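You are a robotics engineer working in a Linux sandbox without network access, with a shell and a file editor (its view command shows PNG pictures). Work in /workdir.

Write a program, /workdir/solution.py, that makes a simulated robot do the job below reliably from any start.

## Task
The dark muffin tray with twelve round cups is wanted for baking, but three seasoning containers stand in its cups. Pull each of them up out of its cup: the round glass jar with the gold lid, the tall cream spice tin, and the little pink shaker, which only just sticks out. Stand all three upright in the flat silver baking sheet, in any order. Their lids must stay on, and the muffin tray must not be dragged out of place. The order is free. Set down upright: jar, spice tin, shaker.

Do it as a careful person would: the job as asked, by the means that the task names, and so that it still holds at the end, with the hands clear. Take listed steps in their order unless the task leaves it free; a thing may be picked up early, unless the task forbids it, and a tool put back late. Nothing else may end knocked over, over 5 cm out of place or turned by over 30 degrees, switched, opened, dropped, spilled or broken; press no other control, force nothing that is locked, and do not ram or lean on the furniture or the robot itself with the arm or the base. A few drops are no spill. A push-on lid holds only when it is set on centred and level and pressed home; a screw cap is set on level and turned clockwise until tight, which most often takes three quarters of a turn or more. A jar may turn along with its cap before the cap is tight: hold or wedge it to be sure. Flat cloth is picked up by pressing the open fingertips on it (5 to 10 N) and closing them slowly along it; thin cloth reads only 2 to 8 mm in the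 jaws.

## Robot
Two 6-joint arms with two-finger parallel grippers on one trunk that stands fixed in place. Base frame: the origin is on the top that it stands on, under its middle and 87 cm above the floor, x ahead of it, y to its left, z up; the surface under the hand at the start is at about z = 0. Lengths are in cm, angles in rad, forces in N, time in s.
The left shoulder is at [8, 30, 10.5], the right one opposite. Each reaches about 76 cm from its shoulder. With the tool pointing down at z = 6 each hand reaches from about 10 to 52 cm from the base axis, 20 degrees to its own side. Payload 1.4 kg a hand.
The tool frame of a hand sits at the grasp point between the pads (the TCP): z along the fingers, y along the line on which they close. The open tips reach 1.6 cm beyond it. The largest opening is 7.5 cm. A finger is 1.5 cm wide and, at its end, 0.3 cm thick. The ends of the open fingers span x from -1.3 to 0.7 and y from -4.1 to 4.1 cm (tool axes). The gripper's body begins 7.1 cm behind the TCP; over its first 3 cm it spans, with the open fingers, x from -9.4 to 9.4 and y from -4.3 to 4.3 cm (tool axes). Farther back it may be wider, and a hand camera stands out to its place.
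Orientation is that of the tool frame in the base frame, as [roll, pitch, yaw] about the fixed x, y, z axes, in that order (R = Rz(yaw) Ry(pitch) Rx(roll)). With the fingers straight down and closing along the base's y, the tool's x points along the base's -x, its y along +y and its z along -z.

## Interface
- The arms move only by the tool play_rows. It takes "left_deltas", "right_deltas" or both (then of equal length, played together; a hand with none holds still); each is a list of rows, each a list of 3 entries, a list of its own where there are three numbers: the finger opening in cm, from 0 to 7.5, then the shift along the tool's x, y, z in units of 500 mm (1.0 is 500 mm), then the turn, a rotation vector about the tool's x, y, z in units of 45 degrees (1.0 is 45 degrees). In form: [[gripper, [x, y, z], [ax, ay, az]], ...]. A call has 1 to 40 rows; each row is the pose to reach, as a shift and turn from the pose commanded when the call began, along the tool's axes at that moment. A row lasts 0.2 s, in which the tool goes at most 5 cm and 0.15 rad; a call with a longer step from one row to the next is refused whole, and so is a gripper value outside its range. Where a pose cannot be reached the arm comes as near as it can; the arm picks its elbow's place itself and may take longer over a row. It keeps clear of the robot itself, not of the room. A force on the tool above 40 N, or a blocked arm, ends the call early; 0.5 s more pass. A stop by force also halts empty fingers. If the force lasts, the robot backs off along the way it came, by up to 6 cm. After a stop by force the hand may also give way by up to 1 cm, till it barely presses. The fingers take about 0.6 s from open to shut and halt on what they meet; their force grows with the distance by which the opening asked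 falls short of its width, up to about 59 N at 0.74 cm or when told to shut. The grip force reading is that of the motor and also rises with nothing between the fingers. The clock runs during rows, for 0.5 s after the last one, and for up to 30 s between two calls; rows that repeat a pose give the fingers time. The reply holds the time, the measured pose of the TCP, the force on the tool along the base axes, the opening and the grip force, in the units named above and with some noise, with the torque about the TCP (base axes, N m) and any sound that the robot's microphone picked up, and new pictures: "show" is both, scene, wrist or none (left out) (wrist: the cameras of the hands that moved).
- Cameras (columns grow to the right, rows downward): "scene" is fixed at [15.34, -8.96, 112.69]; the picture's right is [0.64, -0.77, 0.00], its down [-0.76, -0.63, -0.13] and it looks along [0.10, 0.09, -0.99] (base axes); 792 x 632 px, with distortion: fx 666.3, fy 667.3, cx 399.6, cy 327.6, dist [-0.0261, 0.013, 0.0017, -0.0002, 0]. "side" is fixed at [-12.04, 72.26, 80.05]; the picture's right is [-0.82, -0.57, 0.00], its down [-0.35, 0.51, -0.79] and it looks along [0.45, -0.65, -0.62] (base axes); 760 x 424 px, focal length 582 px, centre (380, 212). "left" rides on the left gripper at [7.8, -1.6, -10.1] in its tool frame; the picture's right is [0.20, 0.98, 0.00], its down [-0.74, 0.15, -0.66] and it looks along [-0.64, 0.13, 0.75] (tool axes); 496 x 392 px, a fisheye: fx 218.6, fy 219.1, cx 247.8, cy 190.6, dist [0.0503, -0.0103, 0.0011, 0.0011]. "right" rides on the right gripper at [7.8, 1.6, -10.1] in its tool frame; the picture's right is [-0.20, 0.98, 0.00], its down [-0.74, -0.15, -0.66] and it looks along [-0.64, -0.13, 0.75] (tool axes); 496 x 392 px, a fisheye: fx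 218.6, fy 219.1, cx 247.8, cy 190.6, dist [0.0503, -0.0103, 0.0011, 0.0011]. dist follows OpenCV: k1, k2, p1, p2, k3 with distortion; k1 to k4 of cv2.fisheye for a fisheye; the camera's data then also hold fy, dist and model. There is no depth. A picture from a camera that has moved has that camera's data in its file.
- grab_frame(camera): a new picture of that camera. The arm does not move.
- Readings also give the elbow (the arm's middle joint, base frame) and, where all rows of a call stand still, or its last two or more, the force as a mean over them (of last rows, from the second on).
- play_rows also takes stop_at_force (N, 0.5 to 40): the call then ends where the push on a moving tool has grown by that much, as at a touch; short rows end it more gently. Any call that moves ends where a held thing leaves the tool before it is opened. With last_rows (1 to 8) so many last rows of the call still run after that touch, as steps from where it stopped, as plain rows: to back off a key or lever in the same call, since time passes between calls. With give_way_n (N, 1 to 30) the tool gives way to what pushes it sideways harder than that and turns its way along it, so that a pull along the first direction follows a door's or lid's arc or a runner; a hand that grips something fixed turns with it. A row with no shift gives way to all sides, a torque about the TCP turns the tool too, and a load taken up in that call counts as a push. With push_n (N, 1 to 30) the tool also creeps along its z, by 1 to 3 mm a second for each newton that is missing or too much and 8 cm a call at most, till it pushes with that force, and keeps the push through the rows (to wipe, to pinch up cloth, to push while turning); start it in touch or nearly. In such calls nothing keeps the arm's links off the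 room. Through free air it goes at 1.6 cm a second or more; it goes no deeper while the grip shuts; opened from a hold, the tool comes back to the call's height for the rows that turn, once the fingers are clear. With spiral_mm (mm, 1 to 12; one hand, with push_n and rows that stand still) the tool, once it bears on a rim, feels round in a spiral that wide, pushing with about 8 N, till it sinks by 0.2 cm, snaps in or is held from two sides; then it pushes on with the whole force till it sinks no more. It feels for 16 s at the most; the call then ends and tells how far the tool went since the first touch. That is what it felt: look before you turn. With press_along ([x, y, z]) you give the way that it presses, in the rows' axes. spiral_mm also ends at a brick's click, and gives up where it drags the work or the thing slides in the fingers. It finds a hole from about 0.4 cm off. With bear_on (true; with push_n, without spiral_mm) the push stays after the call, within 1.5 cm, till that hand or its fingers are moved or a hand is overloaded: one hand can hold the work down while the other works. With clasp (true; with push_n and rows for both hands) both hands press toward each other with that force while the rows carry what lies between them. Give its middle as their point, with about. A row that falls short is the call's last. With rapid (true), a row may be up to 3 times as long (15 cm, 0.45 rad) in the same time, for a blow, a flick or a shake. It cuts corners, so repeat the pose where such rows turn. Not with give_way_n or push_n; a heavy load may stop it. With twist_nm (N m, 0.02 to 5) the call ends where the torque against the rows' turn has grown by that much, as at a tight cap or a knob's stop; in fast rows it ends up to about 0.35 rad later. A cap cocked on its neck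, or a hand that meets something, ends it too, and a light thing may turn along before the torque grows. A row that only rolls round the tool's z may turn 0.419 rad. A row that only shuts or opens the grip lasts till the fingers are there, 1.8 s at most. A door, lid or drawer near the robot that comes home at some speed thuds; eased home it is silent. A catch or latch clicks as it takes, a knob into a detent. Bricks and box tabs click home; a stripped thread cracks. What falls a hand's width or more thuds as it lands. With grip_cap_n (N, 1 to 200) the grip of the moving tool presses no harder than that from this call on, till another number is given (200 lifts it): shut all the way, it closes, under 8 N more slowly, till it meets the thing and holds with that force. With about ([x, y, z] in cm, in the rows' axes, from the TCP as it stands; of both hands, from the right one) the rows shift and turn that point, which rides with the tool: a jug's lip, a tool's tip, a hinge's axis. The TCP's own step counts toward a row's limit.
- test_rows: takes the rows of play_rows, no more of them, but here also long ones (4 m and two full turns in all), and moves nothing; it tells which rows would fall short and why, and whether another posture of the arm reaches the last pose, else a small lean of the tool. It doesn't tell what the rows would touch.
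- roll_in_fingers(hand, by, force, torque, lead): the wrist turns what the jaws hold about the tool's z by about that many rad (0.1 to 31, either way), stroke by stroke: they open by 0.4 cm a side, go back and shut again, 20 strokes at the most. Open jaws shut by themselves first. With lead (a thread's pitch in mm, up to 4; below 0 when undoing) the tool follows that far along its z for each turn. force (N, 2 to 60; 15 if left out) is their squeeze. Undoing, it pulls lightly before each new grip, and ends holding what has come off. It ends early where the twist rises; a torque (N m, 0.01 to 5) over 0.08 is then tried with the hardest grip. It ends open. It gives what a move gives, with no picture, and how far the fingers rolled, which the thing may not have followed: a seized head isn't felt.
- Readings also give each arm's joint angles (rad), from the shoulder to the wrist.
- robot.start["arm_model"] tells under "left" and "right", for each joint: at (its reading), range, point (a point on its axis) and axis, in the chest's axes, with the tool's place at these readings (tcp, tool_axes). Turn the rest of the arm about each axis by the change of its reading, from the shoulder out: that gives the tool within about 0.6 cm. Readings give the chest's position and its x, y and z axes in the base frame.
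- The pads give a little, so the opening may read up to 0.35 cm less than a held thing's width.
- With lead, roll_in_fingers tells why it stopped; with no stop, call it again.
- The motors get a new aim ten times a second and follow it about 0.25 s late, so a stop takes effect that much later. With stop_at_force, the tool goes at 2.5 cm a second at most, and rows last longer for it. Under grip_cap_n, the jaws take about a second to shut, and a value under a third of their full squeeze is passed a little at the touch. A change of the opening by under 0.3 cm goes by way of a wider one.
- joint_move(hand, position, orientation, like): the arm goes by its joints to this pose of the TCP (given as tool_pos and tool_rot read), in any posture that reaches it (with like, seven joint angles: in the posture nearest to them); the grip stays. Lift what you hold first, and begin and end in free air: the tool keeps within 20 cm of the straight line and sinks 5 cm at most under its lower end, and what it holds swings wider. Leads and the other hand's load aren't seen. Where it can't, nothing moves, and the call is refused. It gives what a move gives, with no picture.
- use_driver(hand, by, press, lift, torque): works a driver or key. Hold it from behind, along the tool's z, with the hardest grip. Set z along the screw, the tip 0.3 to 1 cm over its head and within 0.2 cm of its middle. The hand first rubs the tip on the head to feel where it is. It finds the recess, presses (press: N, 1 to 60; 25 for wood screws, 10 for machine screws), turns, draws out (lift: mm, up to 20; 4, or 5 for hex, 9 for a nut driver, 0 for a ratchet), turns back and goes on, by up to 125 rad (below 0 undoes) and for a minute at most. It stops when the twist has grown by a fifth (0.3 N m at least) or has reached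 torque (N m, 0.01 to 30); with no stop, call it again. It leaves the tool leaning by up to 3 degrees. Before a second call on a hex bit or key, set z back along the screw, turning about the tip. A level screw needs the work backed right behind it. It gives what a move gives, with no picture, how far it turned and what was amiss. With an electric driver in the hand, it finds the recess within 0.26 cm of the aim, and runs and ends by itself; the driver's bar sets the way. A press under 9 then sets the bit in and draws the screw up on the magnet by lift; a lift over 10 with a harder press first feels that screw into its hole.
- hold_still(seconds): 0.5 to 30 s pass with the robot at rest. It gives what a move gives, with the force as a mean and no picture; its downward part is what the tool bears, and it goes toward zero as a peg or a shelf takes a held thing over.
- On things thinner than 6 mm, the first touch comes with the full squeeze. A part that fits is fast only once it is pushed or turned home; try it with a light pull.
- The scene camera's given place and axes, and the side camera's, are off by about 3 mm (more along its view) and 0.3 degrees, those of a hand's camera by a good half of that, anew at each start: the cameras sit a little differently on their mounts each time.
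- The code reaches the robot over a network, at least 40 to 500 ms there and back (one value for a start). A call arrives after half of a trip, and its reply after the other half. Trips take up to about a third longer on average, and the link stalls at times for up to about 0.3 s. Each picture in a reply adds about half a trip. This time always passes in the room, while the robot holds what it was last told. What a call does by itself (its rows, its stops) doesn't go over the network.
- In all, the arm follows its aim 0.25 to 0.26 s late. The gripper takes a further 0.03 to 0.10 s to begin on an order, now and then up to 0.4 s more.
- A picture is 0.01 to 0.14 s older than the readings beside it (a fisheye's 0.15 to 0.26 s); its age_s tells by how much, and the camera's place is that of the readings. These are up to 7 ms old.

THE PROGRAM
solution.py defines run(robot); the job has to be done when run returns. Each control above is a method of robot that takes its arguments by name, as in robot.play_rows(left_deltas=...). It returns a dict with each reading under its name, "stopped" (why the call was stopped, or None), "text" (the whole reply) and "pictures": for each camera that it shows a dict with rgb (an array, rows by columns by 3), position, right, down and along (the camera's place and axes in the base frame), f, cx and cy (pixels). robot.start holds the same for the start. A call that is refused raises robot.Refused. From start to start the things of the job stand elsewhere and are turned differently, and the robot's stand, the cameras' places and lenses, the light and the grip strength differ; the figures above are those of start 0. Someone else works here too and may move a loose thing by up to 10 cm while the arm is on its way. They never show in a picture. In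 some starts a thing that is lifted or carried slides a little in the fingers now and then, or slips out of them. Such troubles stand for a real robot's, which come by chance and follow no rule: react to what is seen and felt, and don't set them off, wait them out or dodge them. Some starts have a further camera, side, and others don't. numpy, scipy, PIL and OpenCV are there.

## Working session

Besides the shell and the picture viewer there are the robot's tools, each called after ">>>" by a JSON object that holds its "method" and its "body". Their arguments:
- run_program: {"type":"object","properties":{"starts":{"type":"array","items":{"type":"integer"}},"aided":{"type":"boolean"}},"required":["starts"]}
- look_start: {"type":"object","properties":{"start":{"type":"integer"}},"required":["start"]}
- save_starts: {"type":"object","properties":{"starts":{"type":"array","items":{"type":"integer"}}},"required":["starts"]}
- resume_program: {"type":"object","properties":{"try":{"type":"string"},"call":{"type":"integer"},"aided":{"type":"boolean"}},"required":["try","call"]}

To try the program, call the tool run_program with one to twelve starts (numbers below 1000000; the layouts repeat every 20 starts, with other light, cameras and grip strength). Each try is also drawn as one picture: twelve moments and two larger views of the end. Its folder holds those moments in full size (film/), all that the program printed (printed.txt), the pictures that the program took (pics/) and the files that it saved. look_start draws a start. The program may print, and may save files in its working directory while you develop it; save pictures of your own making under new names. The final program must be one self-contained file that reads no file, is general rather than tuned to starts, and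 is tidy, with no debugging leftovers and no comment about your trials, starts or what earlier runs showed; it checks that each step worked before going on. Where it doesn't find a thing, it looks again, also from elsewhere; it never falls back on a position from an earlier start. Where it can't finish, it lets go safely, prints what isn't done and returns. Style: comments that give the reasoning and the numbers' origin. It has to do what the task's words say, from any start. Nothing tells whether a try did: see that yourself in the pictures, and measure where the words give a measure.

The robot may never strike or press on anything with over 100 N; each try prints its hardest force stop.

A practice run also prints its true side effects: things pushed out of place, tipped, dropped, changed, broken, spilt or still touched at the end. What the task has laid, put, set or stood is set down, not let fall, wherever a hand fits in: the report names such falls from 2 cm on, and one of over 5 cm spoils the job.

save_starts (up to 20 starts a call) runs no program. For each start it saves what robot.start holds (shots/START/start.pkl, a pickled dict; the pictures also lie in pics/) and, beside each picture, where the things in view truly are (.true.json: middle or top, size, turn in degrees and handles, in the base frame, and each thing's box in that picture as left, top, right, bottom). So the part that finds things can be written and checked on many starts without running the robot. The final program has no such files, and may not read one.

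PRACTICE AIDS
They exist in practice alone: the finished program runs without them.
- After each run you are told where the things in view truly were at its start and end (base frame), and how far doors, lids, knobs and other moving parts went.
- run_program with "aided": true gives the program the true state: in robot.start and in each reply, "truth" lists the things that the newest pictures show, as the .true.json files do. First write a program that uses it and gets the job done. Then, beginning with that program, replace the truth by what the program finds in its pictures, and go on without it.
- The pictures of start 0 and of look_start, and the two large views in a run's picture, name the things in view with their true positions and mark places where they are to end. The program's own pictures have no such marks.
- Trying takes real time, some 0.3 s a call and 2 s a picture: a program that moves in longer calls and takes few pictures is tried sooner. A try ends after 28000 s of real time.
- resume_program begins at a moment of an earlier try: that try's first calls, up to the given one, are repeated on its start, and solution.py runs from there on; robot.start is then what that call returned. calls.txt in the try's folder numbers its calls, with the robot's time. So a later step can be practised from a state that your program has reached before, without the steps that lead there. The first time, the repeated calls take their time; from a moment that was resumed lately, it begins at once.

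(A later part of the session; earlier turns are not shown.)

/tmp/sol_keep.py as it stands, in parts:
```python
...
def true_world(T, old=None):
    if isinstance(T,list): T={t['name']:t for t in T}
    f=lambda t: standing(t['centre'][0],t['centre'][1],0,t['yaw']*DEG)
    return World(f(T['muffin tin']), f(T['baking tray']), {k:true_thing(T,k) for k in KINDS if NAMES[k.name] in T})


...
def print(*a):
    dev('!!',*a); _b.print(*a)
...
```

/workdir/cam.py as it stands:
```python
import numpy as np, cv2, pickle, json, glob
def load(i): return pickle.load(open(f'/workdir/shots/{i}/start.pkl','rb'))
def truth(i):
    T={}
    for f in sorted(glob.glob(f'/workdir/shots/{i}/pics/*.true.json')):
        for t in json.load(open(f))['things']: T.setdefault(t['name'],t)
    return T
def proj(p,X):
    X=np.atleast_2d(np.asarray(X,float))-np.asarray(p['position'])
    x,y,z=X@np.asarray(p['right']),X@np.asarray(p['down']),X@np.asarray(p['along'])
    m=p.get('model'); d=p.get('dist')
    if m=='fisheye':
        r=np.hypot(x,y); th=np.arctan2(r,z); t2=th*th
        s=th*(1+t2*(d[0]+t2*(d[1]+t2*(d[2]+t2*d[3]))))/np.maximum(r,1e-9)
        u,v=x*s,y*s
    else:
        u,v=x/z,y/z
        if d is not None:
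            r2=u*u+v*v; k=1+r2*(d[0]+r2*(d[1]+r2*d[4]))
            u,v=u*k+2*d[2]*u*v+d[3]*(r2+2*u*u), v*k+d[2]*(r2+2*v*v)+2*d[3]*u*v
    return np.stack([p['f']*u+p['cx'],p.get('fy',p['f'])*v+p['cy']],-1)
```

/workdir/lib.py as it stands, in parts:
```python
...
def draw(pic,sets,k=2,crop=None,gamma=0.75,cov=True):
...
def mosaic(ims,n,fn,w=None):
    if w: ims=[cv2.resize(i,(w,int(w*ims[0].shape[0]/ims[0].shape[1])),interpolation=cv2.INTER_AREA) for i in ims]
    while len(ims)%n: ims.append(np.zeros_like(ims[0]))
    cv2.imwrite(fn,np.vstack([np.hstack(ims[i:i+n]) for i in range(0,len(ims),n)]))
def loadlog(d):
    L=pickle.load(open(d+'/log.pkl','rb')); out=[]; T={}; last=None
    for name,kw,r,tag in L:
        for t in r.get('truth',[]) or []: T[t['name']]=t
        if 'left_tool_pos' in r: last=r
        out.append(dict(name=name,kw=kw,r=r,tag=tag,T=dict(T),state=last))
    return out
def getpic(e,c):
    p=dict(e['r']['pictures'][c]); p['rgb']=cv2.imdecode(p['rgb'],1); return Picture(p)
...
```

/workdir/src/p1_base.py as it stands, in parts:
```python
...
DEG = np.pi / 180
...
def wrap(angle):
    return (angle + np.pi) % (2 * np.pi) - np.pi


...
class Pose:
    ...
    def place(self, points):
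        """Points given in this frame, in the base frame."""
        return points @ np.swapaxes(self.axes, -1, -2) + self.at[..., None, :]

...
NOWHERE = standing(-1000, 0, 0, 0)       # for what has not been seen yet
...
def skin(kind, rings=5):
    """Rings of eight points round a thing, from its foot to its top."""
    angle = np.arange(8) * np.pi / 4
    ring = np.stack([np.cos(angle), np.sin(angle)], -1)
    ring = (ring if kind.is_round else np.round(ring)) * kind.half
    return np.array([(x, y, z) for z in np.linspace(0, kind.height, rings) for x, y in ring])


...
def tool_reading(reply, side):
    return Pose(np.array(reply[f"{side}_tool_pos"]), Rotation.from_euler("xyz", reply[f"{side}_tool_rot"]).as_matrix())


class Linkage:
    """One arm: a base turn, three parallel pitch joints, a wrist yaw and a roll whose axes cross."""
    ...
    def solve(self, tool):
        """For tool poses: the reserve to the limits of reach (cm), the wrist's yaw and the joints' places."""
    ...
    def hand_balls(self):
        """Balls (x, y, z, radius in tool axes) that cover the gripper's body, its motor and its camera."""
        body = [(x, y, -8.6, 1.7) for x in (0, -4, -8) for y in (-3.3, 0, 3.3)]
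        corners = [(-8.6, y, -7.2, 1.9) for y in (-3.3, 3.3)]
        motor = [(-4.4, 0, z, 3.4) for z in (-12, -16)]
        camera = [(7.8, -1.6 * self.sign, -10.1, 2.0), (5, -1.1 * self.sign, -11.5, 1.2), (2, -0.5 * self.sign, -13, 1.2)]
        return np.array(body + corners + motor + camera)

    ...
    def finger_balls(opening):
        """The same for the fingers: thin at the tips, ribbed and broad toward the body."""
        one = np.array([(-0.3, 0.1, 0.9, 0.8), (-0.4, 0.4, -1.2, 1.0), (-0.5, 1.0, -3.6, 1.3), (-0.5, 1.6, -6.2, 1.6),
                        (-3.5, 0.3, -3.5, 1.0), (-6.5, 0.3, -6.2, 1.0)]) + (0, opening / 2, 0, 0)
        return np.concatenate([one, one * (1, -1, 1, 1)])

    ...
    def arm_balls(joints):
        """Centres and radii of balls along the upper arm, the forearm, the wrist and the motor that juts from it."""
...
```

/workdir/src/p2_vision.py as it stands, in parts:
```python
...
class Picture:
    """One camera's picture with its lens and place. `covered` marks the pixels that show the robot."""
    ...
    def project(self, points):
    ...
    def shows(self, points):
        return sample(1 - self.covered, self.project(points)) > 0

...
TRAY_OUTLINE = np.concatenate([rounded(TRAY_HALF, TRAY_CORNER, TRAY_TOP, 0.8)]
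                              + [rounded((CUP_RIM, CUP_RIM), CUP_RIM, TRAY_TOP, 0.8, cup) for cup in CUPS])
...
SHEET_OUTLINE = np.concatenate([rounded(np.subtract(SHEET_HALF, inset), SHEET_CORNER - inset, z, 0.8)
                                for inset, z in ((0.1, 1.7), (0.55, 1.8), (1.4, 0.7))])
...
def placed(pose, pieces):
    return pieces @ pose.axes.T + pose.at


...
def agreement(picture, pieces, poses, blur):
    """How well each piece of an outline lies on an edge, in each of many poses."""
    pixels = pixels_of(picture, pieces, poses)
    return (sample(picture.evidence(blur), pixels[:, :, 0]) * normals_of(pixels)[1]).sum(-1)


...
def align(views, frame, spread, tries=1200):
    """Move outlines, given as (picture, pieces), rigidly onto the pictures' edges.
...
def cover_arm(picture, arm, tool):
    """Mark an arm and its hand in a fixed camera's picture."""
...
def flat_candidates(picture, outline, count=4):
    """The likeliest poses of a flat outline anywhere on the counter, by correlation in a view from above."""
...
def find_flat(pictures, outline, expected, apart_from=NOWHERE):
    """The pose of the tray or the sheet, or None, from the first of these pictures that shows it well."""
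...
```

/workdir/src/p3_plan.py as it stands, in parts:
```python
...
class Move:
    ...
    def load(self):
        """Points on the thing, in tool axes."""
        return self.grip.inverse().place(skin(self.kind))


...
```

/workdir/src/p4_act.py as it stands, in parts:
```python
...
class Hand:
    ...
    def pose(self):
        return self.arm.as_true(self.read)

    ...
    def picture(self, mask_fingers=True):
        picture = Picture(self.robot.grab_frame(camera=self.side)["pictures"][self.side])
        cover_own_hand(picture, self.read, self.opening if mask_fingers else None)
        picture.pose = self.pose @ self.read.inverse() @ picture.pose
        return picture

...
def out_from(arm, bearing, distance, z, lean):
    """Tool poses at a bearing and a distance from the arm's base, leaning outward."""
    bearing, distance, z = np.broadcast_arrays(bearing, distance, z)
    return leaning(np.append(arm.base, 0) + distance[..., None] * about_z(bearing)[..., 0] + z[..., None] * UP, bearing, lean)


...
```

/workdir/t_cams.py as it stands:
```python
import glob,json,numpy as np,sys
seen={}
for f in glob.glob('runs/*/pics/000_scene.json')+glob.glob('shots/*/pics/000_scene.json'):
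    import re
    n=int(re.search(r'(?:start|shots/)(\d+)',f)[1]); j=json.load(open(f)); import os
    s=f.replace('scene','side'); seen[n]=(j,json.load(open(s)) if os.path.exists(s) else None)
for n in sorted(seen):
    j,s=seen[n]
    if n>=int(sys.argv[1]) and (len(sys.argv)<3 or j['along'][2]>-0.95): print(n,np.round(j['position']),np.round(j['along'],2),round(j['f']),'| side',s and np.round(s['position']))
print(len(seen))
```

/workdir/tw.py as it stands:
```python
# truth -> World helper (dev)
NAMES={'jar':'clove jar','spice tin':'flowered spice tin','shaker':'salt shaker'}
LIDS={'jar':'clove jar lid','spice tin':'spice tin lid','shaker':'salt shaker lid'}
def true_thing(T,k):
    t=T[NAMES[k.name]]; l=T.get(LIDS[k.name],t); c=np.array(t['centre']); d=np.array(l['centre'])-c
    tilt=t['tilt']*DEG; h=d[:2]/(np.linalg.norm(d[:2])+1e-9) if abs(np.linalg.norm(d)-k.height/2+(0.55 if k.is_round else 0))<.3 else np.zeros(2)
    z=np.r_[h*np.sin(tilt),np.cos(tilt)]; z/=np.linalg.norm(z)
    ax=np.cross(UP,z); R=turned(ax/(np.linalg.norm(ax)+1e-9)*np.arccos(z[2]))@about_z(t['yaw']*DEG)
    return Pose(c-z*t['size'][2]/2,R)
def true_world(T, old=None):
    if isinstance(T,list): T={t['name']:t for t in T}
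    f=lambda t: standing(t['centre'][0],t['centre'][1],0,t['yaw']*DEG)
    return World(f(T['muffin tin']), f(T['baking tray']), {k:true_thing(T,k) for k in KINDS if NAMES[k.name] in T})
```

```bash
cd /workdir; python t_cams.py 1000
```

```text
1001 [ 50. -26. 108.] [-0.18  0.33 -0.93] 761 | side [72. 69. 88.]
1002 [ 20.   2. 104.] [ 0.01 -0.   -1.  ] 638 | side [-34. -56.  60.]
1003 [ 33.  38. 147.] [-0.01 -0.2  -0.98] 750 | side [-14.  65.  92.]
1004 [ 26.  -5. 108.] [ 0.02  0.05 -1.  ] 609 | side [90. 89. 86.]
1005 [ 33.  12. 110.] [-0.07 -0.17 -0.98] 527 | side [ 44. -57.  92.]
1006 [ 31.  -7. 109.] [-0.04  0.08 -1.  ] 692 | side [ 58. -71. 114.]
1007 [  9.  -4. 110.] [ 0.14  0.01 -0.99] 805 | side [-26.  92.  99.]
1008 [ 19.  -2. 108.] [ 0.09  0.03 -1.  ] 847 | side [ 98. 102. 140.]
1009 [ 30.   6. 104.] [-0.09 -0.05 -0.99] 718 | side [-15. -60.  73.]
1010 [ 45.  38. 122.] [-0.01 -0.19 -0.98] 478 | side [ 89. -21.  98.]
1011 [ 49.   4. 102.] [-0.18 -0.08 -0.98] 664 | side [ 54. 111. 134.]
1012 [ 31. -18. 104.] [-0.05  0.2  -0.98] 847 | side [-101.  123.  134.]
1013 [ 19.   3. 102.] [ 0.13 -0.12 -0.98] 749 | side [ 23. -56.  86.]
1021 [  4.   5. 111.] [ 0.26 -0.   -0.97] 786 | side [100.  75. 114.]
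1041 [  4.   6. 111.] [ 0.25 -0.01 -0.97] 781 | side [97. 63. 73.]
1061 [ 29. -25. 109.] [-0.02  0.33 -0.94] 847 | side [86. 64. 83.]
1081 [ -3.  -3. 145.] [ 0.26  0.04 -0.97] 847 | side [112.  85.  97.]
1101 [  1.   5. 110.] [ 0.28  0.   -0.96] 811 | side [94. 60. 79.]
1121 [93. 64. 76.] [-0.51 -0.48 -0.71] 563 | side [ 88. -48.  76.]
1141 [ 48. -24. 109.] [-0.16  0.32 -0.93] 762 | side [16. 94. 67.]
107
```

```bash
cd /workdir && export OMP_NUM_THREADS=1 && cat > t_park.py <<'E'
from lib import *
import json
def setup(n):
    d=glob.glob('runs/*_start%d'%n)
    if d and os.path.exists(d[-1]+'/log.pkl'):
        L=loadlog(sorted(d)[-1]); st=L[0]['r']; T=L[0]['T']; pic=getpic(L[0],'scene')
    else:
        st=pickle.load(open('shots/%d/start.pkl'%n,'rb')); pic=Picture(st['pictures']['scene']); T={}
        for f in glob.glob('shots/%d/pics/*.true.json'%n):
            j=json.load(open(f)); j=j['things'] if isinstance(j,dict) else j
            T.update({t['name']:t for t in j})
    return st,pic,true_world(T)
def hidden(arm,tool,eye,points):
    links,radii=arm.arm_balls(arm.solve(tool)[2]); balls=np.concatenate([arm.hand_balls(),arm.finger_balls(7.5)])
    c=np.concatenate([links,tool.place(balls[:,:3])],-2); r=np.concatenate([radii,balls[:,3]+1])
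    s=points-eye; s/=np.linalg.norm(s,axis=1,keepdims=True)
    v=c-eye; d2=(v**2).sum(-1)[...,None]-(v@s.T)**2
    return (d2<r[:,None]**2).any(-2)
if __name__=='__main__':
  for n in map(int,sys.argv[1:]):
    st,pic,w=setup(n); print(n,np.round(pic.pose.at))
    tray=placed(w.tray,TRAY_OUTLINE)[::5,0]; sheet=placed(w.sheet,SHEET_OUTLINE)[::5,0]; th=np.concatenate([p.place(skin(k)) for k,p in w.things.items()])
    print(' in frame',[round(pic.shows(x).mean(),2) for x in (tray,sheet,th)])
    for side in('left','right'):
        arm=Linkage(side,st)
        for dist in (20,28,36,44):
            o=''
            for b in (0,20,40,60,80,100):
                t=out_from(arm,arm.sign*b*DEG,dist,23.,40*DEG)
                o+='  %3d:%s%s'%(b,'/'.join('%2d'%(100*hidden(arm,t,pic.pose.at,x).mean()) for x in (tray,sheet,th)),'' if arm.solve(t)[0]>0.7 else '!')
            print(' ',side[0],dist,o)
E
python t_park.py 161 121 1121 0 170
```

```text
161 [-31.  59.  75.]
 in frame [np.float64(1.0), np.float64(1.0), np.float64(1.0)]
  l 20     0:37/17/35   20:46/36/44   40:51/43/54   60:64/62/65   80:75/86/74  100:78/74/83
  l 28     0:42/19/40   20:51/29/52   40:60/36/62   60:67/59/72   80:72/72/81  100:65/81/85
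  l 36     0:34/ 9/33   20:34/19/33   40:34/31/33   60:34/47/33   80:34/62/33  100:34/54/33
  l 44     0:12/18/ 0   20: 7/38/ 0   40: 5/45/ 0   60: 2/58/ 0   80: 2/64/ 0  100: 3/51/ 0
  r 20     0: 0/ 0/ 0   20: 0/ 0/ 0   40: 0/ 0/ 0   60: 0/ 0/ 0   80: 0/ 0/ 0  100: 0/ 0/ 0
  r 28     0: 0/ 0/ 0   20: 0/ 0/ 0   40: 0/ 0/ 0   60: 0/ 0/ 0   80: 0/ 0/ 0  100: 0/ 0/ 0
  r 36     0: 0/ 0/ 0   20: 0/ 0/ 0   40: 0/ 0/ 0   60: 0/ 0/ 0   80: 0/ 0/ 0  100: 0/ 0/ 0
  r 44     0: 0/ 0/ 0   20: 0/ 0/ 0   40: 0/ 0/ 0   60: 0/ 0/ 0   80: 0/ 0/ 0  100: 0/ 0/ 0Traceback (most recent call last):
  File "/workdir/t_park.py", line 21, in <module>
    st,pic,w=setup(n); print(n,np.round(pic.pose.at))
             ~~~~~^^^
  File "/workdir/t_park.py", line 8, in setup
    st=pickle.load(open('shots/%d/start.pkl'%n,'rb')); pic=Picture(st['pictures']['scene']); T={}
                   ~~~~^^^^^^^^^^^^^^^^^^^^^^^^^^^^^
FileNotFoundError: [Errno 2] No such file or directory: 'shots/121/start.pkl'
```

View /workdir/runs/032_start161/pics/000_scene.png

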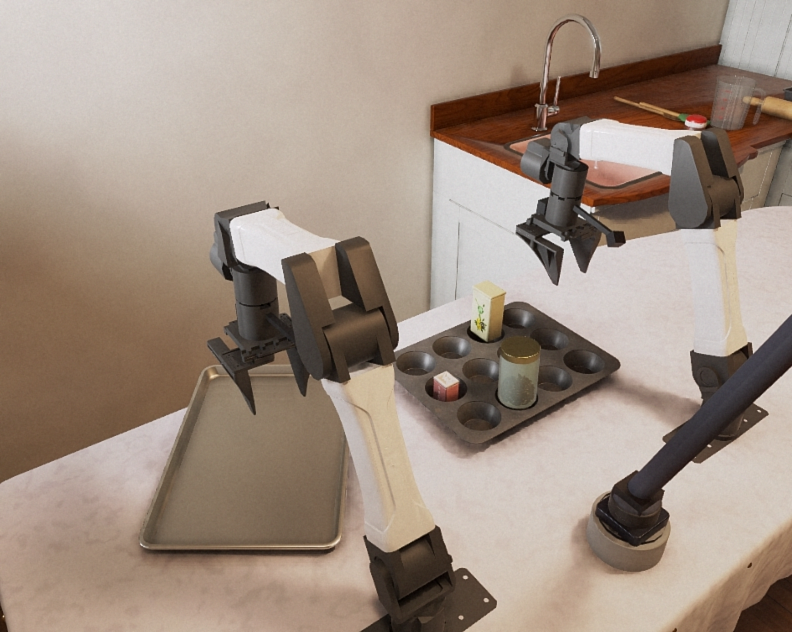

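```bash
cd /workdir && export OMP_NUM_THREADS=1 && cat > t_obl.py <<'E'
from lib import *
import json,re
from multiprocessing import Pool
def starts():
    out={}
    for f in glob.glob('shots/*/start.pkl'): out[int(f.split('/')[1])]=f
    return out
def load(n):
    st=pickle.load(open('shots/%d/start.pkl'%n,'rb')); T={}
    for f in glob.glob('shots/%d/pics/*.true.json'%n):
        j=json.load(open(f)); j=j['things'] if isinstance(j,dict) else j
        T.update({t['name']:t for t in j})
    return st,true_world(T)
def pic_of(st,c):
    p=Picture(st['pictures'][c])
    for s in('left','right'): cover_arm(p,Linkage(s,st),tool_reading(st,s))
    return p
def one(n):
    st,w=load(n); o='%4d'%n
    for c in('scene','side'):
        p=pic_of(st,c); t=find_flat([p],TRAY_OUTLINE,NOWHERE); s=find_flat([p],SHEET_OUTLINE,NOWHERE,t or NOWHERE)
        o+=' | %s el%2d'%(c,np.arcsin(-p.pose.axes[2,2])/DEG)
        for f,tr,ol in((t,w.tray,TRAY_OUTLINE),(s,w.sheet,SHEET_OUTLINE)):
            o+=' v%.2f '%p.shows(placed(tr,ol)[:,0]).mean()+('%5.1f %5.1f %3d'%(*(f.at-tr.at)[:2],wrap(2*(f.yaw-tr.yaw))/2/DEG) if f else '   none        ')
    return o
if __name__=='__main__':
    with Pool(2) as P:
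        for o in P.imap(one,sorted(starts())): print(o)
E
time python t_obl.py
```

```text
   0 | scene el82 v0.82  -0.3  -0.6   0 v0.73  -0.3  -0.4   0 | side el38 v0.83    none         v0.67   0.1   0.1   0
   1 | scene el76 v0.98   0.5   0.1   0 v0.64   0.7   0.0   0 | side el48 v0.88    none         v0.87   0.6  -0.4  -1
   2 | scene el73 v0.76  -0.0   0.1   0 v0.79   0.0   0.2   0 | side el44 v0.98   0.4   0.1   0 v0.36  44.0  38.4  10
   3 | scene el81 v1.00  -0.4   0.5   0 v0.65  -0.5   0.6   0 | side el47 v0.90    none         v0.52  -0.2   0.3   0
   4 | scene el71 v0.87   0.5  -0.2   0 v0.79   0.6  -0.2   0 | side el27 v1.00    none         v0.77    none        
   5 | scene el74 v0.56  -0.1  -0.6   0 v0.90   0.0  -0.5   0 | side el45 v0.86    none         v0.43   0.6   1.1   0
   6 | scene el65 v0.80   0.2  -0.3   0 v0.79   0.3  -0.2   0 | side el55 v0.87    none         v0.50   0.1   0.2   0
   7 | scene el87 v0.75   0.5   0.6   0 v0.63   0.5   0.7   0 | side el56 v0.60   0.2   0.6   0 v0.89    none        
   8 | scene el78 v0.95  -0.4  -0.0   0 v0.67  -0.6   0.1   0 | side el32 v0.54  -0.0  -0.2   0 v0.97  -0.3  -0.5   0
   9 | scene el80 v0.85   0.3  -0.5   0 v0.66   0.1  -0.5   0 | side el51 v0.89    none         v0.62   0.4   0.1   0
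  10 | scene el75 v1.00  -0.3  -0.4   0 v0.62  -0.4  -0.3   0 | side el40 v0.61   0.0  -0.3   0 v1.00  -1.1   1.0   0
  11 | scene el70 v0.68  -0.1   0.5   0 v0.95  -0.1   0.6   0 | side el41 v0.98    none         v0.71   0.7   0.1   0
  12 | scene el82 v0.85   0.3   0.3   0 v0.90   0.3   0.2   0 | side el36 v1.00    none         v0.76    none        
  13 | scene el75 v0.58   0.2  -0.4   0 v1.00   0.6  -0.4   0 | side el56 v0.62  -0.2   0.1   0 v0.61  -0.5   0.0   0
  14 | scene el84 v0.92  -0.0   0.6   0 v0.57   0.1   0.7   0 | side el46 v0.96    none         v0.34   0.8  -0.5   0
  15 | scene el79 v0.61  -0.3  -0.2   0 v0.70  -0.2  -0.2   0 | side el56 v0.61   0.0   0.0   0 v0.84    none        
  16 | scene el79 v0.80  -0.1  -0.4   0 v0.55  -0.1  -0.4   0 | side el41 v0.98    none         v0.83  -0.4   0.2   0
  17 | scene el84 v0.92  -0.4   0.3   0 v0.72  -1.0   0.7   0 | side el57 v0.93    none         v0.59  -0.4   0.0   0
  18 | scene el82 v0.92   0.5  -0.4   0 v0.71   0.2   0.0   0 | side el37 v0.78    none         v0.73  -1.0   1.4   0
  19 | scene el65 v0.70  -0.6  -0.8   0 v0.94  -0.7  -0.8   0 | side el29 v0.96    none         v0.28    none        
1001 | scene el67 v0.87   0.2  -0.2   0 v0.74   0.3  -0.2   0 | side el53 v0.80    none         v0.81   0.5  -0.4   0
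1002 | scene el89 v0.93  -0.0  -0.3   0 v0.59  -0.2  -0.3   0 | side el33 v1.00    none         v0.87  -0.9  -0.4   0
1003 | scene el78 v1.00  -1.3   0.5   0 v0.78  -1.2   0.4   0 | side el48 v0.89   0.2   0.3   0 v0.51   0.2   0.6   0
1004 | scene el87 v0.92   0.5  -0.5   0 v0.77   0.5  -0.2   0 | side el38 v0.81    none         v0.83    none        
1005 | scene el79 v0.55   0.4  -0.1   0 v0.90   0.6  -0.0   0 | side el55 v0.60  -0.0   0.1   0 v0.74  -0.2   0.3   0
1006 | scene el84 v0.96   0.6   0.1   0 v0.64   0.7   0.3   0 | side el49 v0.53   0.0  -0.2   0 v0.90  -0.3  -0.0  -1
1007 | scene el82 v0.73   0.6  -0.2   0 v0.64   0.6  -0.1   0 | side el37 v0.91    none         v0.58   0.1   1.6   0
1008 | scene el84 v0.98  -0.1   0.8   0 v0.57   0.1   0.8   0 | side el50 v0.94    none         v0.87   0.7  -0.3   0
1009 | scene el83 v0.91  -0.3   0.3   0 v0.54  -0.6   0.2   0 | side el45 v0.92    none         v0.71  -0.7   0.3   0
1010 | scene el79 v0.80   0.3   0.4   0 v0.93   0.4   0.3   0 | side el47 v1.00  -0.3  -0.4   0 v0.70   0.3  -0.7   0
1011 | scene el78 v0.83  -0.1  -0.4   0 v0.86  -0.1  -0.3   0 | side el48 v0.91    none         v0.61  -0.0   3.0   0
1012 | scene el77 v0.81   0.5   0.4   0 v0.94   0.7   0.5   0 | side el32 v0.95    none         v0.76    none        
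1013 | scene el79 v0.52  -0.6  -0.2   0 v1.00  -0.3   0.0   0 | side el59 v0.55  -0.6   0.0   0 v0.56  -0.5   0.0   0
1021 | scene el75 v0.98   0.2  -0.3   0 v0.66   0.7  -0.2   0 | side el51 v0.98    none         v0.85   0.7  -0.3   0
1041 | scene el75 v0.98   0.3   0.4   0 v0.67   0.7   0.3   0 | side el43 v0.95    none         v0.89   0.2   0.1  -1
1061 | scene el70 v0.88  -0.2   0.0   0 v0.77  -0.2   0.0   0 | side el49 v0.95    none         v0.85   0.4   0.1  -1
1081 | scene el74 v0.97  -0.1   0.1   0 v0.70   0.1   0.1   0 | side el42 v0.93    none         v0.90  -0.5  -0.0  -1
1101 | scene el73 v0.98  -0.2  -1.0   0 v0.65   0.1  -1.1   0 | side el47 v0.98    none         v0.86   0.4   0.1  -1
1121 | scene el45 v0.94    none         v0.88   0.3  -0.3   0 | side el38 v0.70  -0.1  -0.3   0 v0.84   0.2  -0.5   0
1141 | scene el68 v0.89  -0.7  -0.1   0 v0.74  -0.8  -0.1   0 | side el33 v0.46    none         v0.82  -0.2  -0.4   0
real	1m33.691s
user	3m3.090s
sys	0m1.538s
```

```bash
cd /workdir && export OMP_NUM_THREADS=1 && cat > t_obl2.py <<'E'
from t_obl import *
def fitted(picture,outline,guess):
    pieces=placed(guess,outline); pieces=pieces[picture.shows(pieces[:,0])]; share=len(pieces)/len(outline)
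    if share<0.3: return 0,share,guess
    m=align([(picture,pieces)],guess,(0.4,0.4,0,0,0,0.015),300).motion
    return agreement(picture,pieces,m[None],0.6).mean(),share,m@guess
def one(n):
    st,w=load(n); o='%4d'%n; c='scene' if n==1121 else 'side'
    p=pic_of(st,c); o+=' el%2d px/cm %.1f'%(np.arcsin(-p.pose.axes[2,2])/DEG,p.focal[0]/np.linalg.norm(p.pose.at-w.tray.at))
    for tr,ol in((w.tray,TRAY_OUTLINE),(w.sheet,SHEET_OUTLINE)):
        f,sh,q=fitted(p,ol,tr); o+=' | true %.2f v%.2f d%.1f :'%(f,sh,np.linalg.norm(q.at-tr.at))
        for g in flat_candidates(p,ol):
            f,sh,q=fitted(p,ol,g); o+=' %.2f@%-2.0f'%(f,np.linalg.norm(q.at-tr.at))
    return o
if __name__=='__main__':
    with Pool(2) as P:
        for o in P.imap(one,sorted(starts())): print(o)
    ims=[]
    for n in (1121,0,4,12):
        st,w=load(n); p=pic_of(st,'scene' if n==1121 else 'side'); q=fitted(p,TRAY_OUTLINE,w.tray)[2]
        im=draw(p,[(placed(q,TRAY_OUTLINE),(0,255,0))],k=3,cov=False); u,v=np.int32(p.project(q.at)*3); im=cv2.copyMakeBorder(im,400,400,400,400,0); ims.append(im[v+400-260:v+400+200,u+400-380:u+400+380])
    mosaic(ims,2,'v/ob1.png')
E
time python t_obl2.py
```

```text
   0 el38 px/cm 4.6 | true 0.59 v0.83 d0.4 : 0.59@0  0.41@8  0.34@6  0.34@6  | true 0.90 v0.67 d0.2 : 0.89@0  0.53@47 0.68@2  0.49@9 
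   1 el48 px/cm 3.1 | true 0.54 v0.88 d1.0 : 0.53@1  0.39@5  0.45@7  0.37@7  | true 0.74 v0.87 d0.7 : 0.72@1  0.46@44 0.41@2  0.29@41
   2 el44 px/cm 4.8 | true 0.73 v0.98 d0.4 : 0.73@0  0.55@8  0.57@16 0.42@5  | true 0.90 v0.36 d0.3 : 0.60@41 0.62@74 0.61@77 0.68@58
   3 el47 px/cm 4.7 | true 0.68 v0.90 d0.5 : 0.68@1  0.50@8  0.41@9  0.41@6  | true 0.90 v0.52 d0.3 : 0.61@43 0.89@0  0.75@2  0.63@4 
   4 el27 px/cm 3.9 | true 0.55 v1.00 d0.2 : 0.55@0  0.39@6  0.39@8  0.34@9  | true 0.66 v0.77 d0.1 : 0.58@2  0.59@39 0.60@2  0.40@29
   5 el45 px/cm 3.7 | true 0.59 v0.86 d1.0 : 0.60@1  0.46@9  0.43@9  0.35@8  | true 0.88 v0.43 d1.0 : 0.77@1  0.50@21 0.61@7  0.44@46
   6 el55 px/cm 4.1 | true 0.56 v0.87 d0.1 : 0.57@0  0.41@8  0.48@8  0.34@6  | true 0.93 v0.50 d0.3 : 0.92@0  0.56@36 0.50@41 0.58@40
   7 el56 px/cm 5.6 | true 0.80 v0.60 d0.6 : 0.81@1  0.49@6  0.43@6  0.57@9  | true 0.69 v0.89 d0.7 : 0.64@0  0.46@48 0.37@6  0.34@40
   8 el32 px/cm 6.6 | true 0.78 v0.54 d0.2 : 0.79@0  0.53@8  0.54@6  0.42@6  | true 0.89 v0.97 d0.6 : 0.83@3  0.89@1  0.66@4  0.35@45
   9 el51 px/cm 3.4 | true 0.54 v0.89 d0.3 : 0.54@0  0.42@8  0.35@6  0.45@16 | true 0.91 v0.62 d0.4 : 0.83@0  0.59@2  0.46@47 0.49@7 
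  10 el40 px/cm 4.6 | true 0.72 v0.61 d0.3 : 0.71@0  0.53@5  0.48@8  0.55@8  | true 0.83 v1.00 d0.1 : 0.78@2  0.73@1  0.49@3  0.68@1 
  11 el41 px/cm 4.4 | true 0.64 v0.98 d0.4 : 0.64@0  0.40@5  0.45@8  0.37@6  | true 0.82 v0.71 d0.6 : 0.80@1  0.43@39 0.69@0  0.33@37
  12 el36 px/cm 4.7 | true 0.62 v1.00 d0.1 : 0.63@0  0.43@8  0.39@8  0.35@6  | true 0.77 v0.76 d0.2 : 0.67@2  0.40@35 0.66@0  0.29@5 
  13 el56 px/cm 5.7 | true 0.83 v0.62 d0.2 : 0.83@0  0.75@8  0.76@8  0.51@6  | true 0.86 v0.61 d0.3 : 0.85@0  0.68@2  0.39@31 0.51@8 
  14 el46 px/cm 4.6 | true 0.60 v0.96 d0.2 : 0.60@0  0.47@8  0.50@16 0.36@6  | true 0.88 v0.34 d0.0 : 0.53@46 0.84@1  0.82@3  0.63@5 
  15 el56 px/cm 4.9 | true 0.80 v0.61 d0.0 : 0.80@0  0.73@8  0.50@6  0.68@8  | true 0.61 v0.84 d0.3 : 0.61@0  0.33@48 0.34@2  0.32@41
  16 el41 px/cm 3.7 | true 0.59 v0.98 d0.7 : 0.59@1  0.43@8  0.40@8  0.35@6  | true 0.84 v0.83 d0.4 : 0.79@0  0.46@43 0.66@1  0.60@3 
  17 el57 px/cm 3.3 | true 0.55 v0.93 d0.4 : 0.55@0  0.42@8  0.35@6  0.44@8  | true 0.88 v0.59 d0.3 : 0.85@0  0.52@44 0.34@69 0.52@8 
  18 el37 px/cm 3.7 | true 0.44 v0.78 d0.3 : 0.44@0  0.29@6  0.26@47 0.29@8  | true 0.77 v0.73 d0.5 : 0.78@2  0.66@3  0.52@45 0.82@0 
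  19 el29 px/cm 4.9 | true 0.56 v0.96 d0.4 : 0.56@0  0.36@8  0.31@6  0.34@8  | true 0.00 v0.28 d0.0 : 0.48@41 0.42@98 0.38@95 0.45@62
1001 el53 px/cm 3.0 | true 0.54 v0.80 d0.7 : 0.54@1  0.36@6  0.29@43 0.35@5  | true 0.84 v0.81 d0.6 : 0.84@1  0.45@2  0.51@43 0.48@9 
1002 el33 px/cm 4.0 | true 0.61 v1.00 d0.7 : 0.61@1  0.44@6  0.45@8  0.39@8  | true 0.78 v0.87 d0.4 : 0.75@1  0.53@41 0.58@3  0.44@41
1003 el48 px/cm 4.7 | true 0.70 v0.89 d0.4 : 0.70@0  0.55@8  0.41@6  0.44@8  | true 0.90 v0.51 d0.6 : 0.61@42 0.91@1  0.65@3  0.64@2 
1004 el38 px/cm 4.0 | true 0.49 v0.81 d0.8 : 0.49@1  0.27@41 0.32@6  0.35@5  | true 0.71 v0.83 d0.6 : 0.65@1  0.43@9  0.46@40 0.37@38
1005 el55 px/cm 5.6 | true 0.80 v0.60 d0.1 : 0.79@0  0.74@8  0.71@8  0.48@6  | true 0.85 v0.74 d0.3 : 0.85@0  0.68@2  0.46@9  0.36@12
1006 el49 px/cm 4.5 | true 0.78 v0.53 d0.2 : 0.78@0  0.46@8  0.46@5  0.51@8  | true 0.85 v0.90 d0.4 : 0.81@1  0.44@44 0.85@0  0.44@6 
1007 el37 px/cm 3.6 | true 0.54 v0.91 d0.4 : 0.54@0  0.33@6  0.40@8  0.38@16 | true 0.76 v0.58 d0.6 : 0.71@2  0.55@47 0.40@32 0.51@3 
1008 el50 px/cm 3.1 | true 0.59 v0.94 d0.8 : 0.59@1  0.39@9  0.43@7  0.37@5  | true 0.70 v0.87 d0.7 : 0.70@1  0.42@26 0.49@42 0.40@26
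1009 el45 px/cm 3.6 | true 0.60 v0.92 d0.6 : 0.60@1  0.46@5  0.47@8  0.35@5  | true 0.79 v0.71 d0.6 : 0.79@1  0.59@3  0.58@47 0.50@6 
1010 el47 px/cm 4.9 | true 0.82 v1.00 d0.5 : 0.83@0  0.53@8  0.52@8  0.46@6  | true 0.73 v0.70 d0.6 : 0.69@1  0.46@45 0.49@7  0.47@4 
1011 el48 px/cm 3.1 | true 0.58 v0.91 d0.6 : 0.59@1  0.48@9  0.39@8  0.48@17 | true 0.83 v0.61 d0.8 : 0.76@3  0.60@38 0.78@1  0.55@41
1012 el32 px/cm 2.4 | true 0.45 v0.95 d0.3 : 0.45@0  0.30@8  0.27@6  0.27@6  | true 0.60 v0.76 d0.3 : 0.61@1  0.47@36 0.57@2  0.39@60
1013 el59 px/cm 5.5 | true 0.81 v0.55 d0.6 : 0.81@1  0.74@8  0.74@8  0.46@5  | true 0.82 v0.56 d0.5 : 0.79@0  0.55@2  0.49@8  0.44@32
1021 el51 px/cm 3.3 | true 0.63 v0.98 d0.6 : 0.64@1  0.44@5  0.48@8  0.39@6  | true 0.72 v0.85 d0.6 : 0.72@1  0.46@43 0.49@2  0.37@7 
1041 el43 px/cm 3.3 | true 0.57 v0.95 d0.4 : 0.57@0  0.45@8  0.41@5  0.36@6  | true 0.79 v0.89 d0.1 : 0.74@0  0.47@43 0.32@43 0.37@2 
1061 el49 px/cm 3.1 | true 0.61 v0.95 d0.3 : 0.61@0  0.44@5  0.40@6  0.50@8  | true 0.74 v0.85 d0.3 : 0.73@0  0.53@43 0.50@1  0.39@50
1081 el42 px/cm 3.5 | true 0.59 v0.93 d1.3 : 0.59@1  0.43@6  0.46@7  0.40@7  | true 0.76 v0.90 d0.6 : 0.74@1  0.50@44 0.26@109 0.41@2 
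1101 el47 px/cm 3.2 | true 0.63 v0.98 d0.6 : 0.63@1  0.47@5  0.50@7  0.42@6  | true 0.74 v0.86 d0.3 : 0.73@0  0.51@44 0.30@44 0.43@2 
1121 el45 px/cm 4.7 | true 0.62 v0.94 d0.8 : 0.62@1  0.43@5  0.49@7  0.39@6  | true 0.78 v0.88 d0.4 : 0.78@0  0.49@44 0.47@1  0.42@8 
1141 el33 px/cm 4.4 | true 0.52 v0.46 d0.3 : 0.53@0  0.27@45 0.37@8  0.37@6  | true 0.73 v0.82 d0.1 : 0.67@1  0.70@0  0.39@5  0.66@43
real	0m49.919s
user	1m35.607s
sys	0m1.418s
```

View /workdir/v/ob1.png

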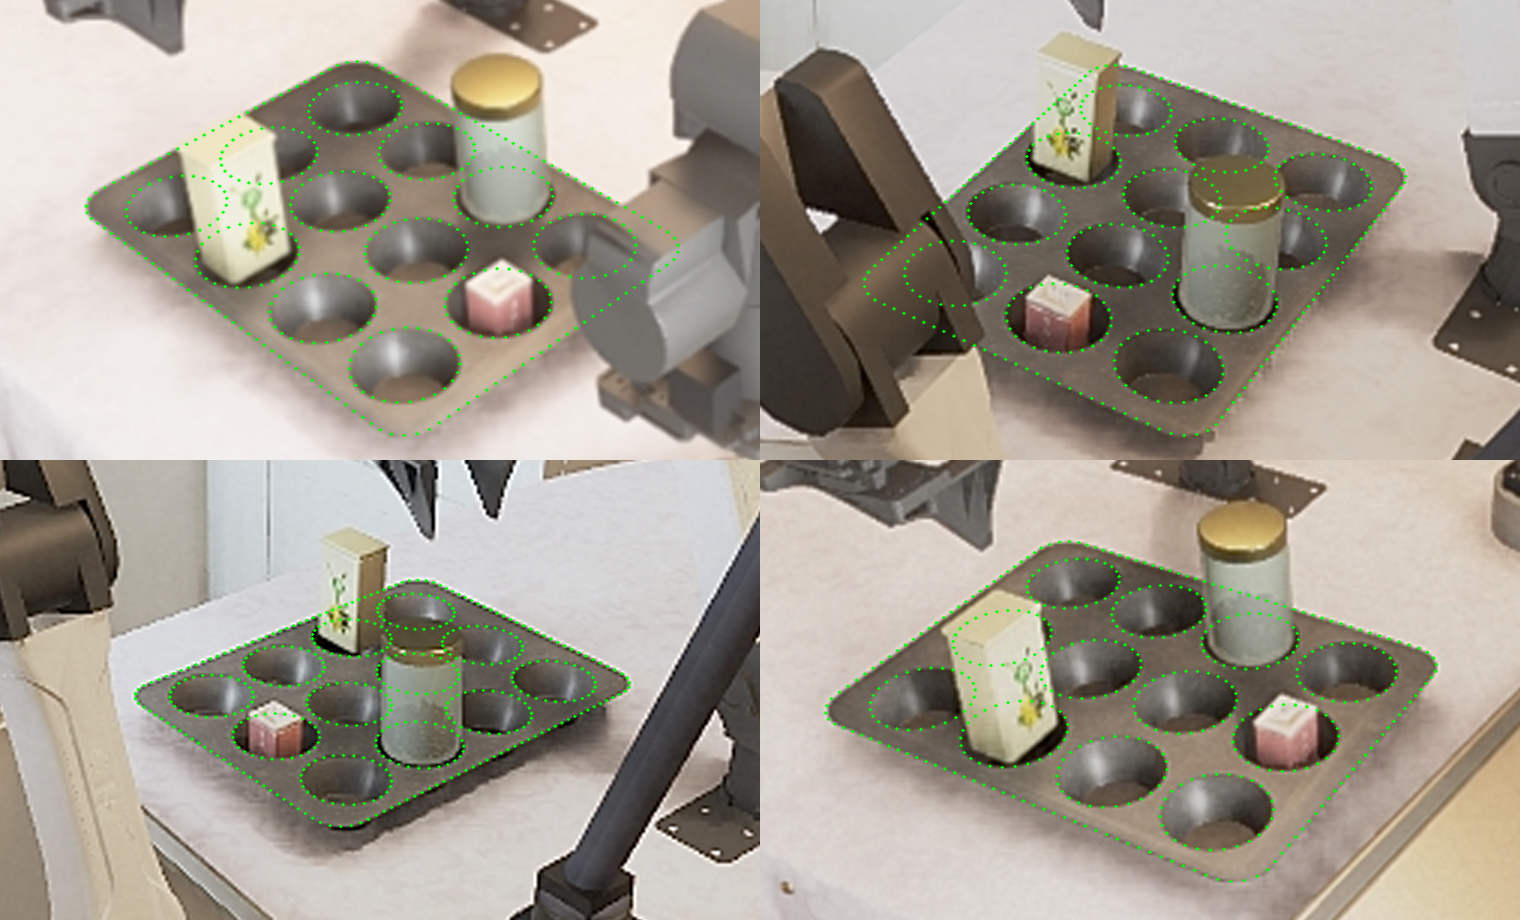

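```bash
cd /workdir && export OMP_NUM_THREADS=1 && ls ds | wc -l; ls runs/*/pics/*_side.png | wc -l; ls runs/*/pics/*_scene.png | wc -l; cat tw.py; ls t_*.py | tr '\n' ' '; nproc; cat > t_sh.py <<'E'
from t_obl import *
ims=[]
for n in (10,12,18,1011,1007,4):
    st,w=load(n); p=pic_of(st,'side'); q=w.sheet
    for sets in ([],[(placed(q,SHEET_OUTLINE),(0,255,0))]):
        im=draw(p,sets,k=3,cov=False,gamma=1); u,v=np.int32(p.project(q.at)*3); im=cv2.copyMakeBorder(im,500,500,500,500,0); ims.append(im[v+500-200:v+500+200,u+500-280:u+500+280])
mosaic(ims,4,'v/ob2.png',480)
E
python t_sh.py
```

```text
55
307
2544
# truth -> World helper (dev)
NAMES={'jar':'clove jar','spice tin':'flowered spice tin','shaker':'salt shaker'}
LIDS={'jar':'clove jar lid','spice tin':'spice tin lid','shaker':'salt shaker lid'}
def true_thing(T,k):
    t=T[NAMES[k.name]]; l=T.get(LIDS[k.name],t); c=np.array(t['centre']); d=np.array(l['centre'])-c
    tilt=t['tilt']*DEG; h=d[:2]/(np.linalg.norm(d[:2])+1e-9) if abs(np.linalg.norm(d)-k.height/2+(0.55 if k.is_round else 0))<.3 else np.zeros(2)
    z=np.r_[h*np.sin(tilt),np.cos(tilt)]; z/=np.linalg.norm(z)
    ax=np.cross(UP,z); R=turned(ax/(np.linalg.norm(ax)+1e-9)*np.arccos(z[2]))@about_z(t['yaw']*DEG)
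    return Pose(c-z*t['size'][2]/2,R)
def true_world(T, old=None):
    if isinstance(T,list): T={t['name']:t for t in T}
    f=lambda t: standing(t['centre'][0],t['centre'][1],0,t['yaw']*DEG)
    return World(f(T['muffin tin']), f(T['baking tray']), {k:true_thing(T,k) for k in KINDS if NAMES[k.name] in T})
t_39.py t_arm.py t_cams.py t_ch.py t_col.py t_col2.py t_deep.py t_e.py t_e2.py t_e3.py t_err.py t_err2.py t_err3.py t_fa.py t_fb.py t_feat.py t_ft.py t_gate.py t_h.py t_hb.py t_ih.py t_inset.py t_int.py t_lid.py t_lid2.py t_ly.py t_ly2.py t_ly3.py t_o.py t_obl.py t_obl2.py t_pad.py t_par.py t_park.py t_plan.py t_plan2.py t_pop.py t_pre.py t_s.py t_sc.py t_set.py t_sh.py t_sh2.py t_short.py t_sl2.py t_slide.py t_snd.py t_td.py t_v.py t_w.py t_x5.py t_z.py t_z2.py 1
```

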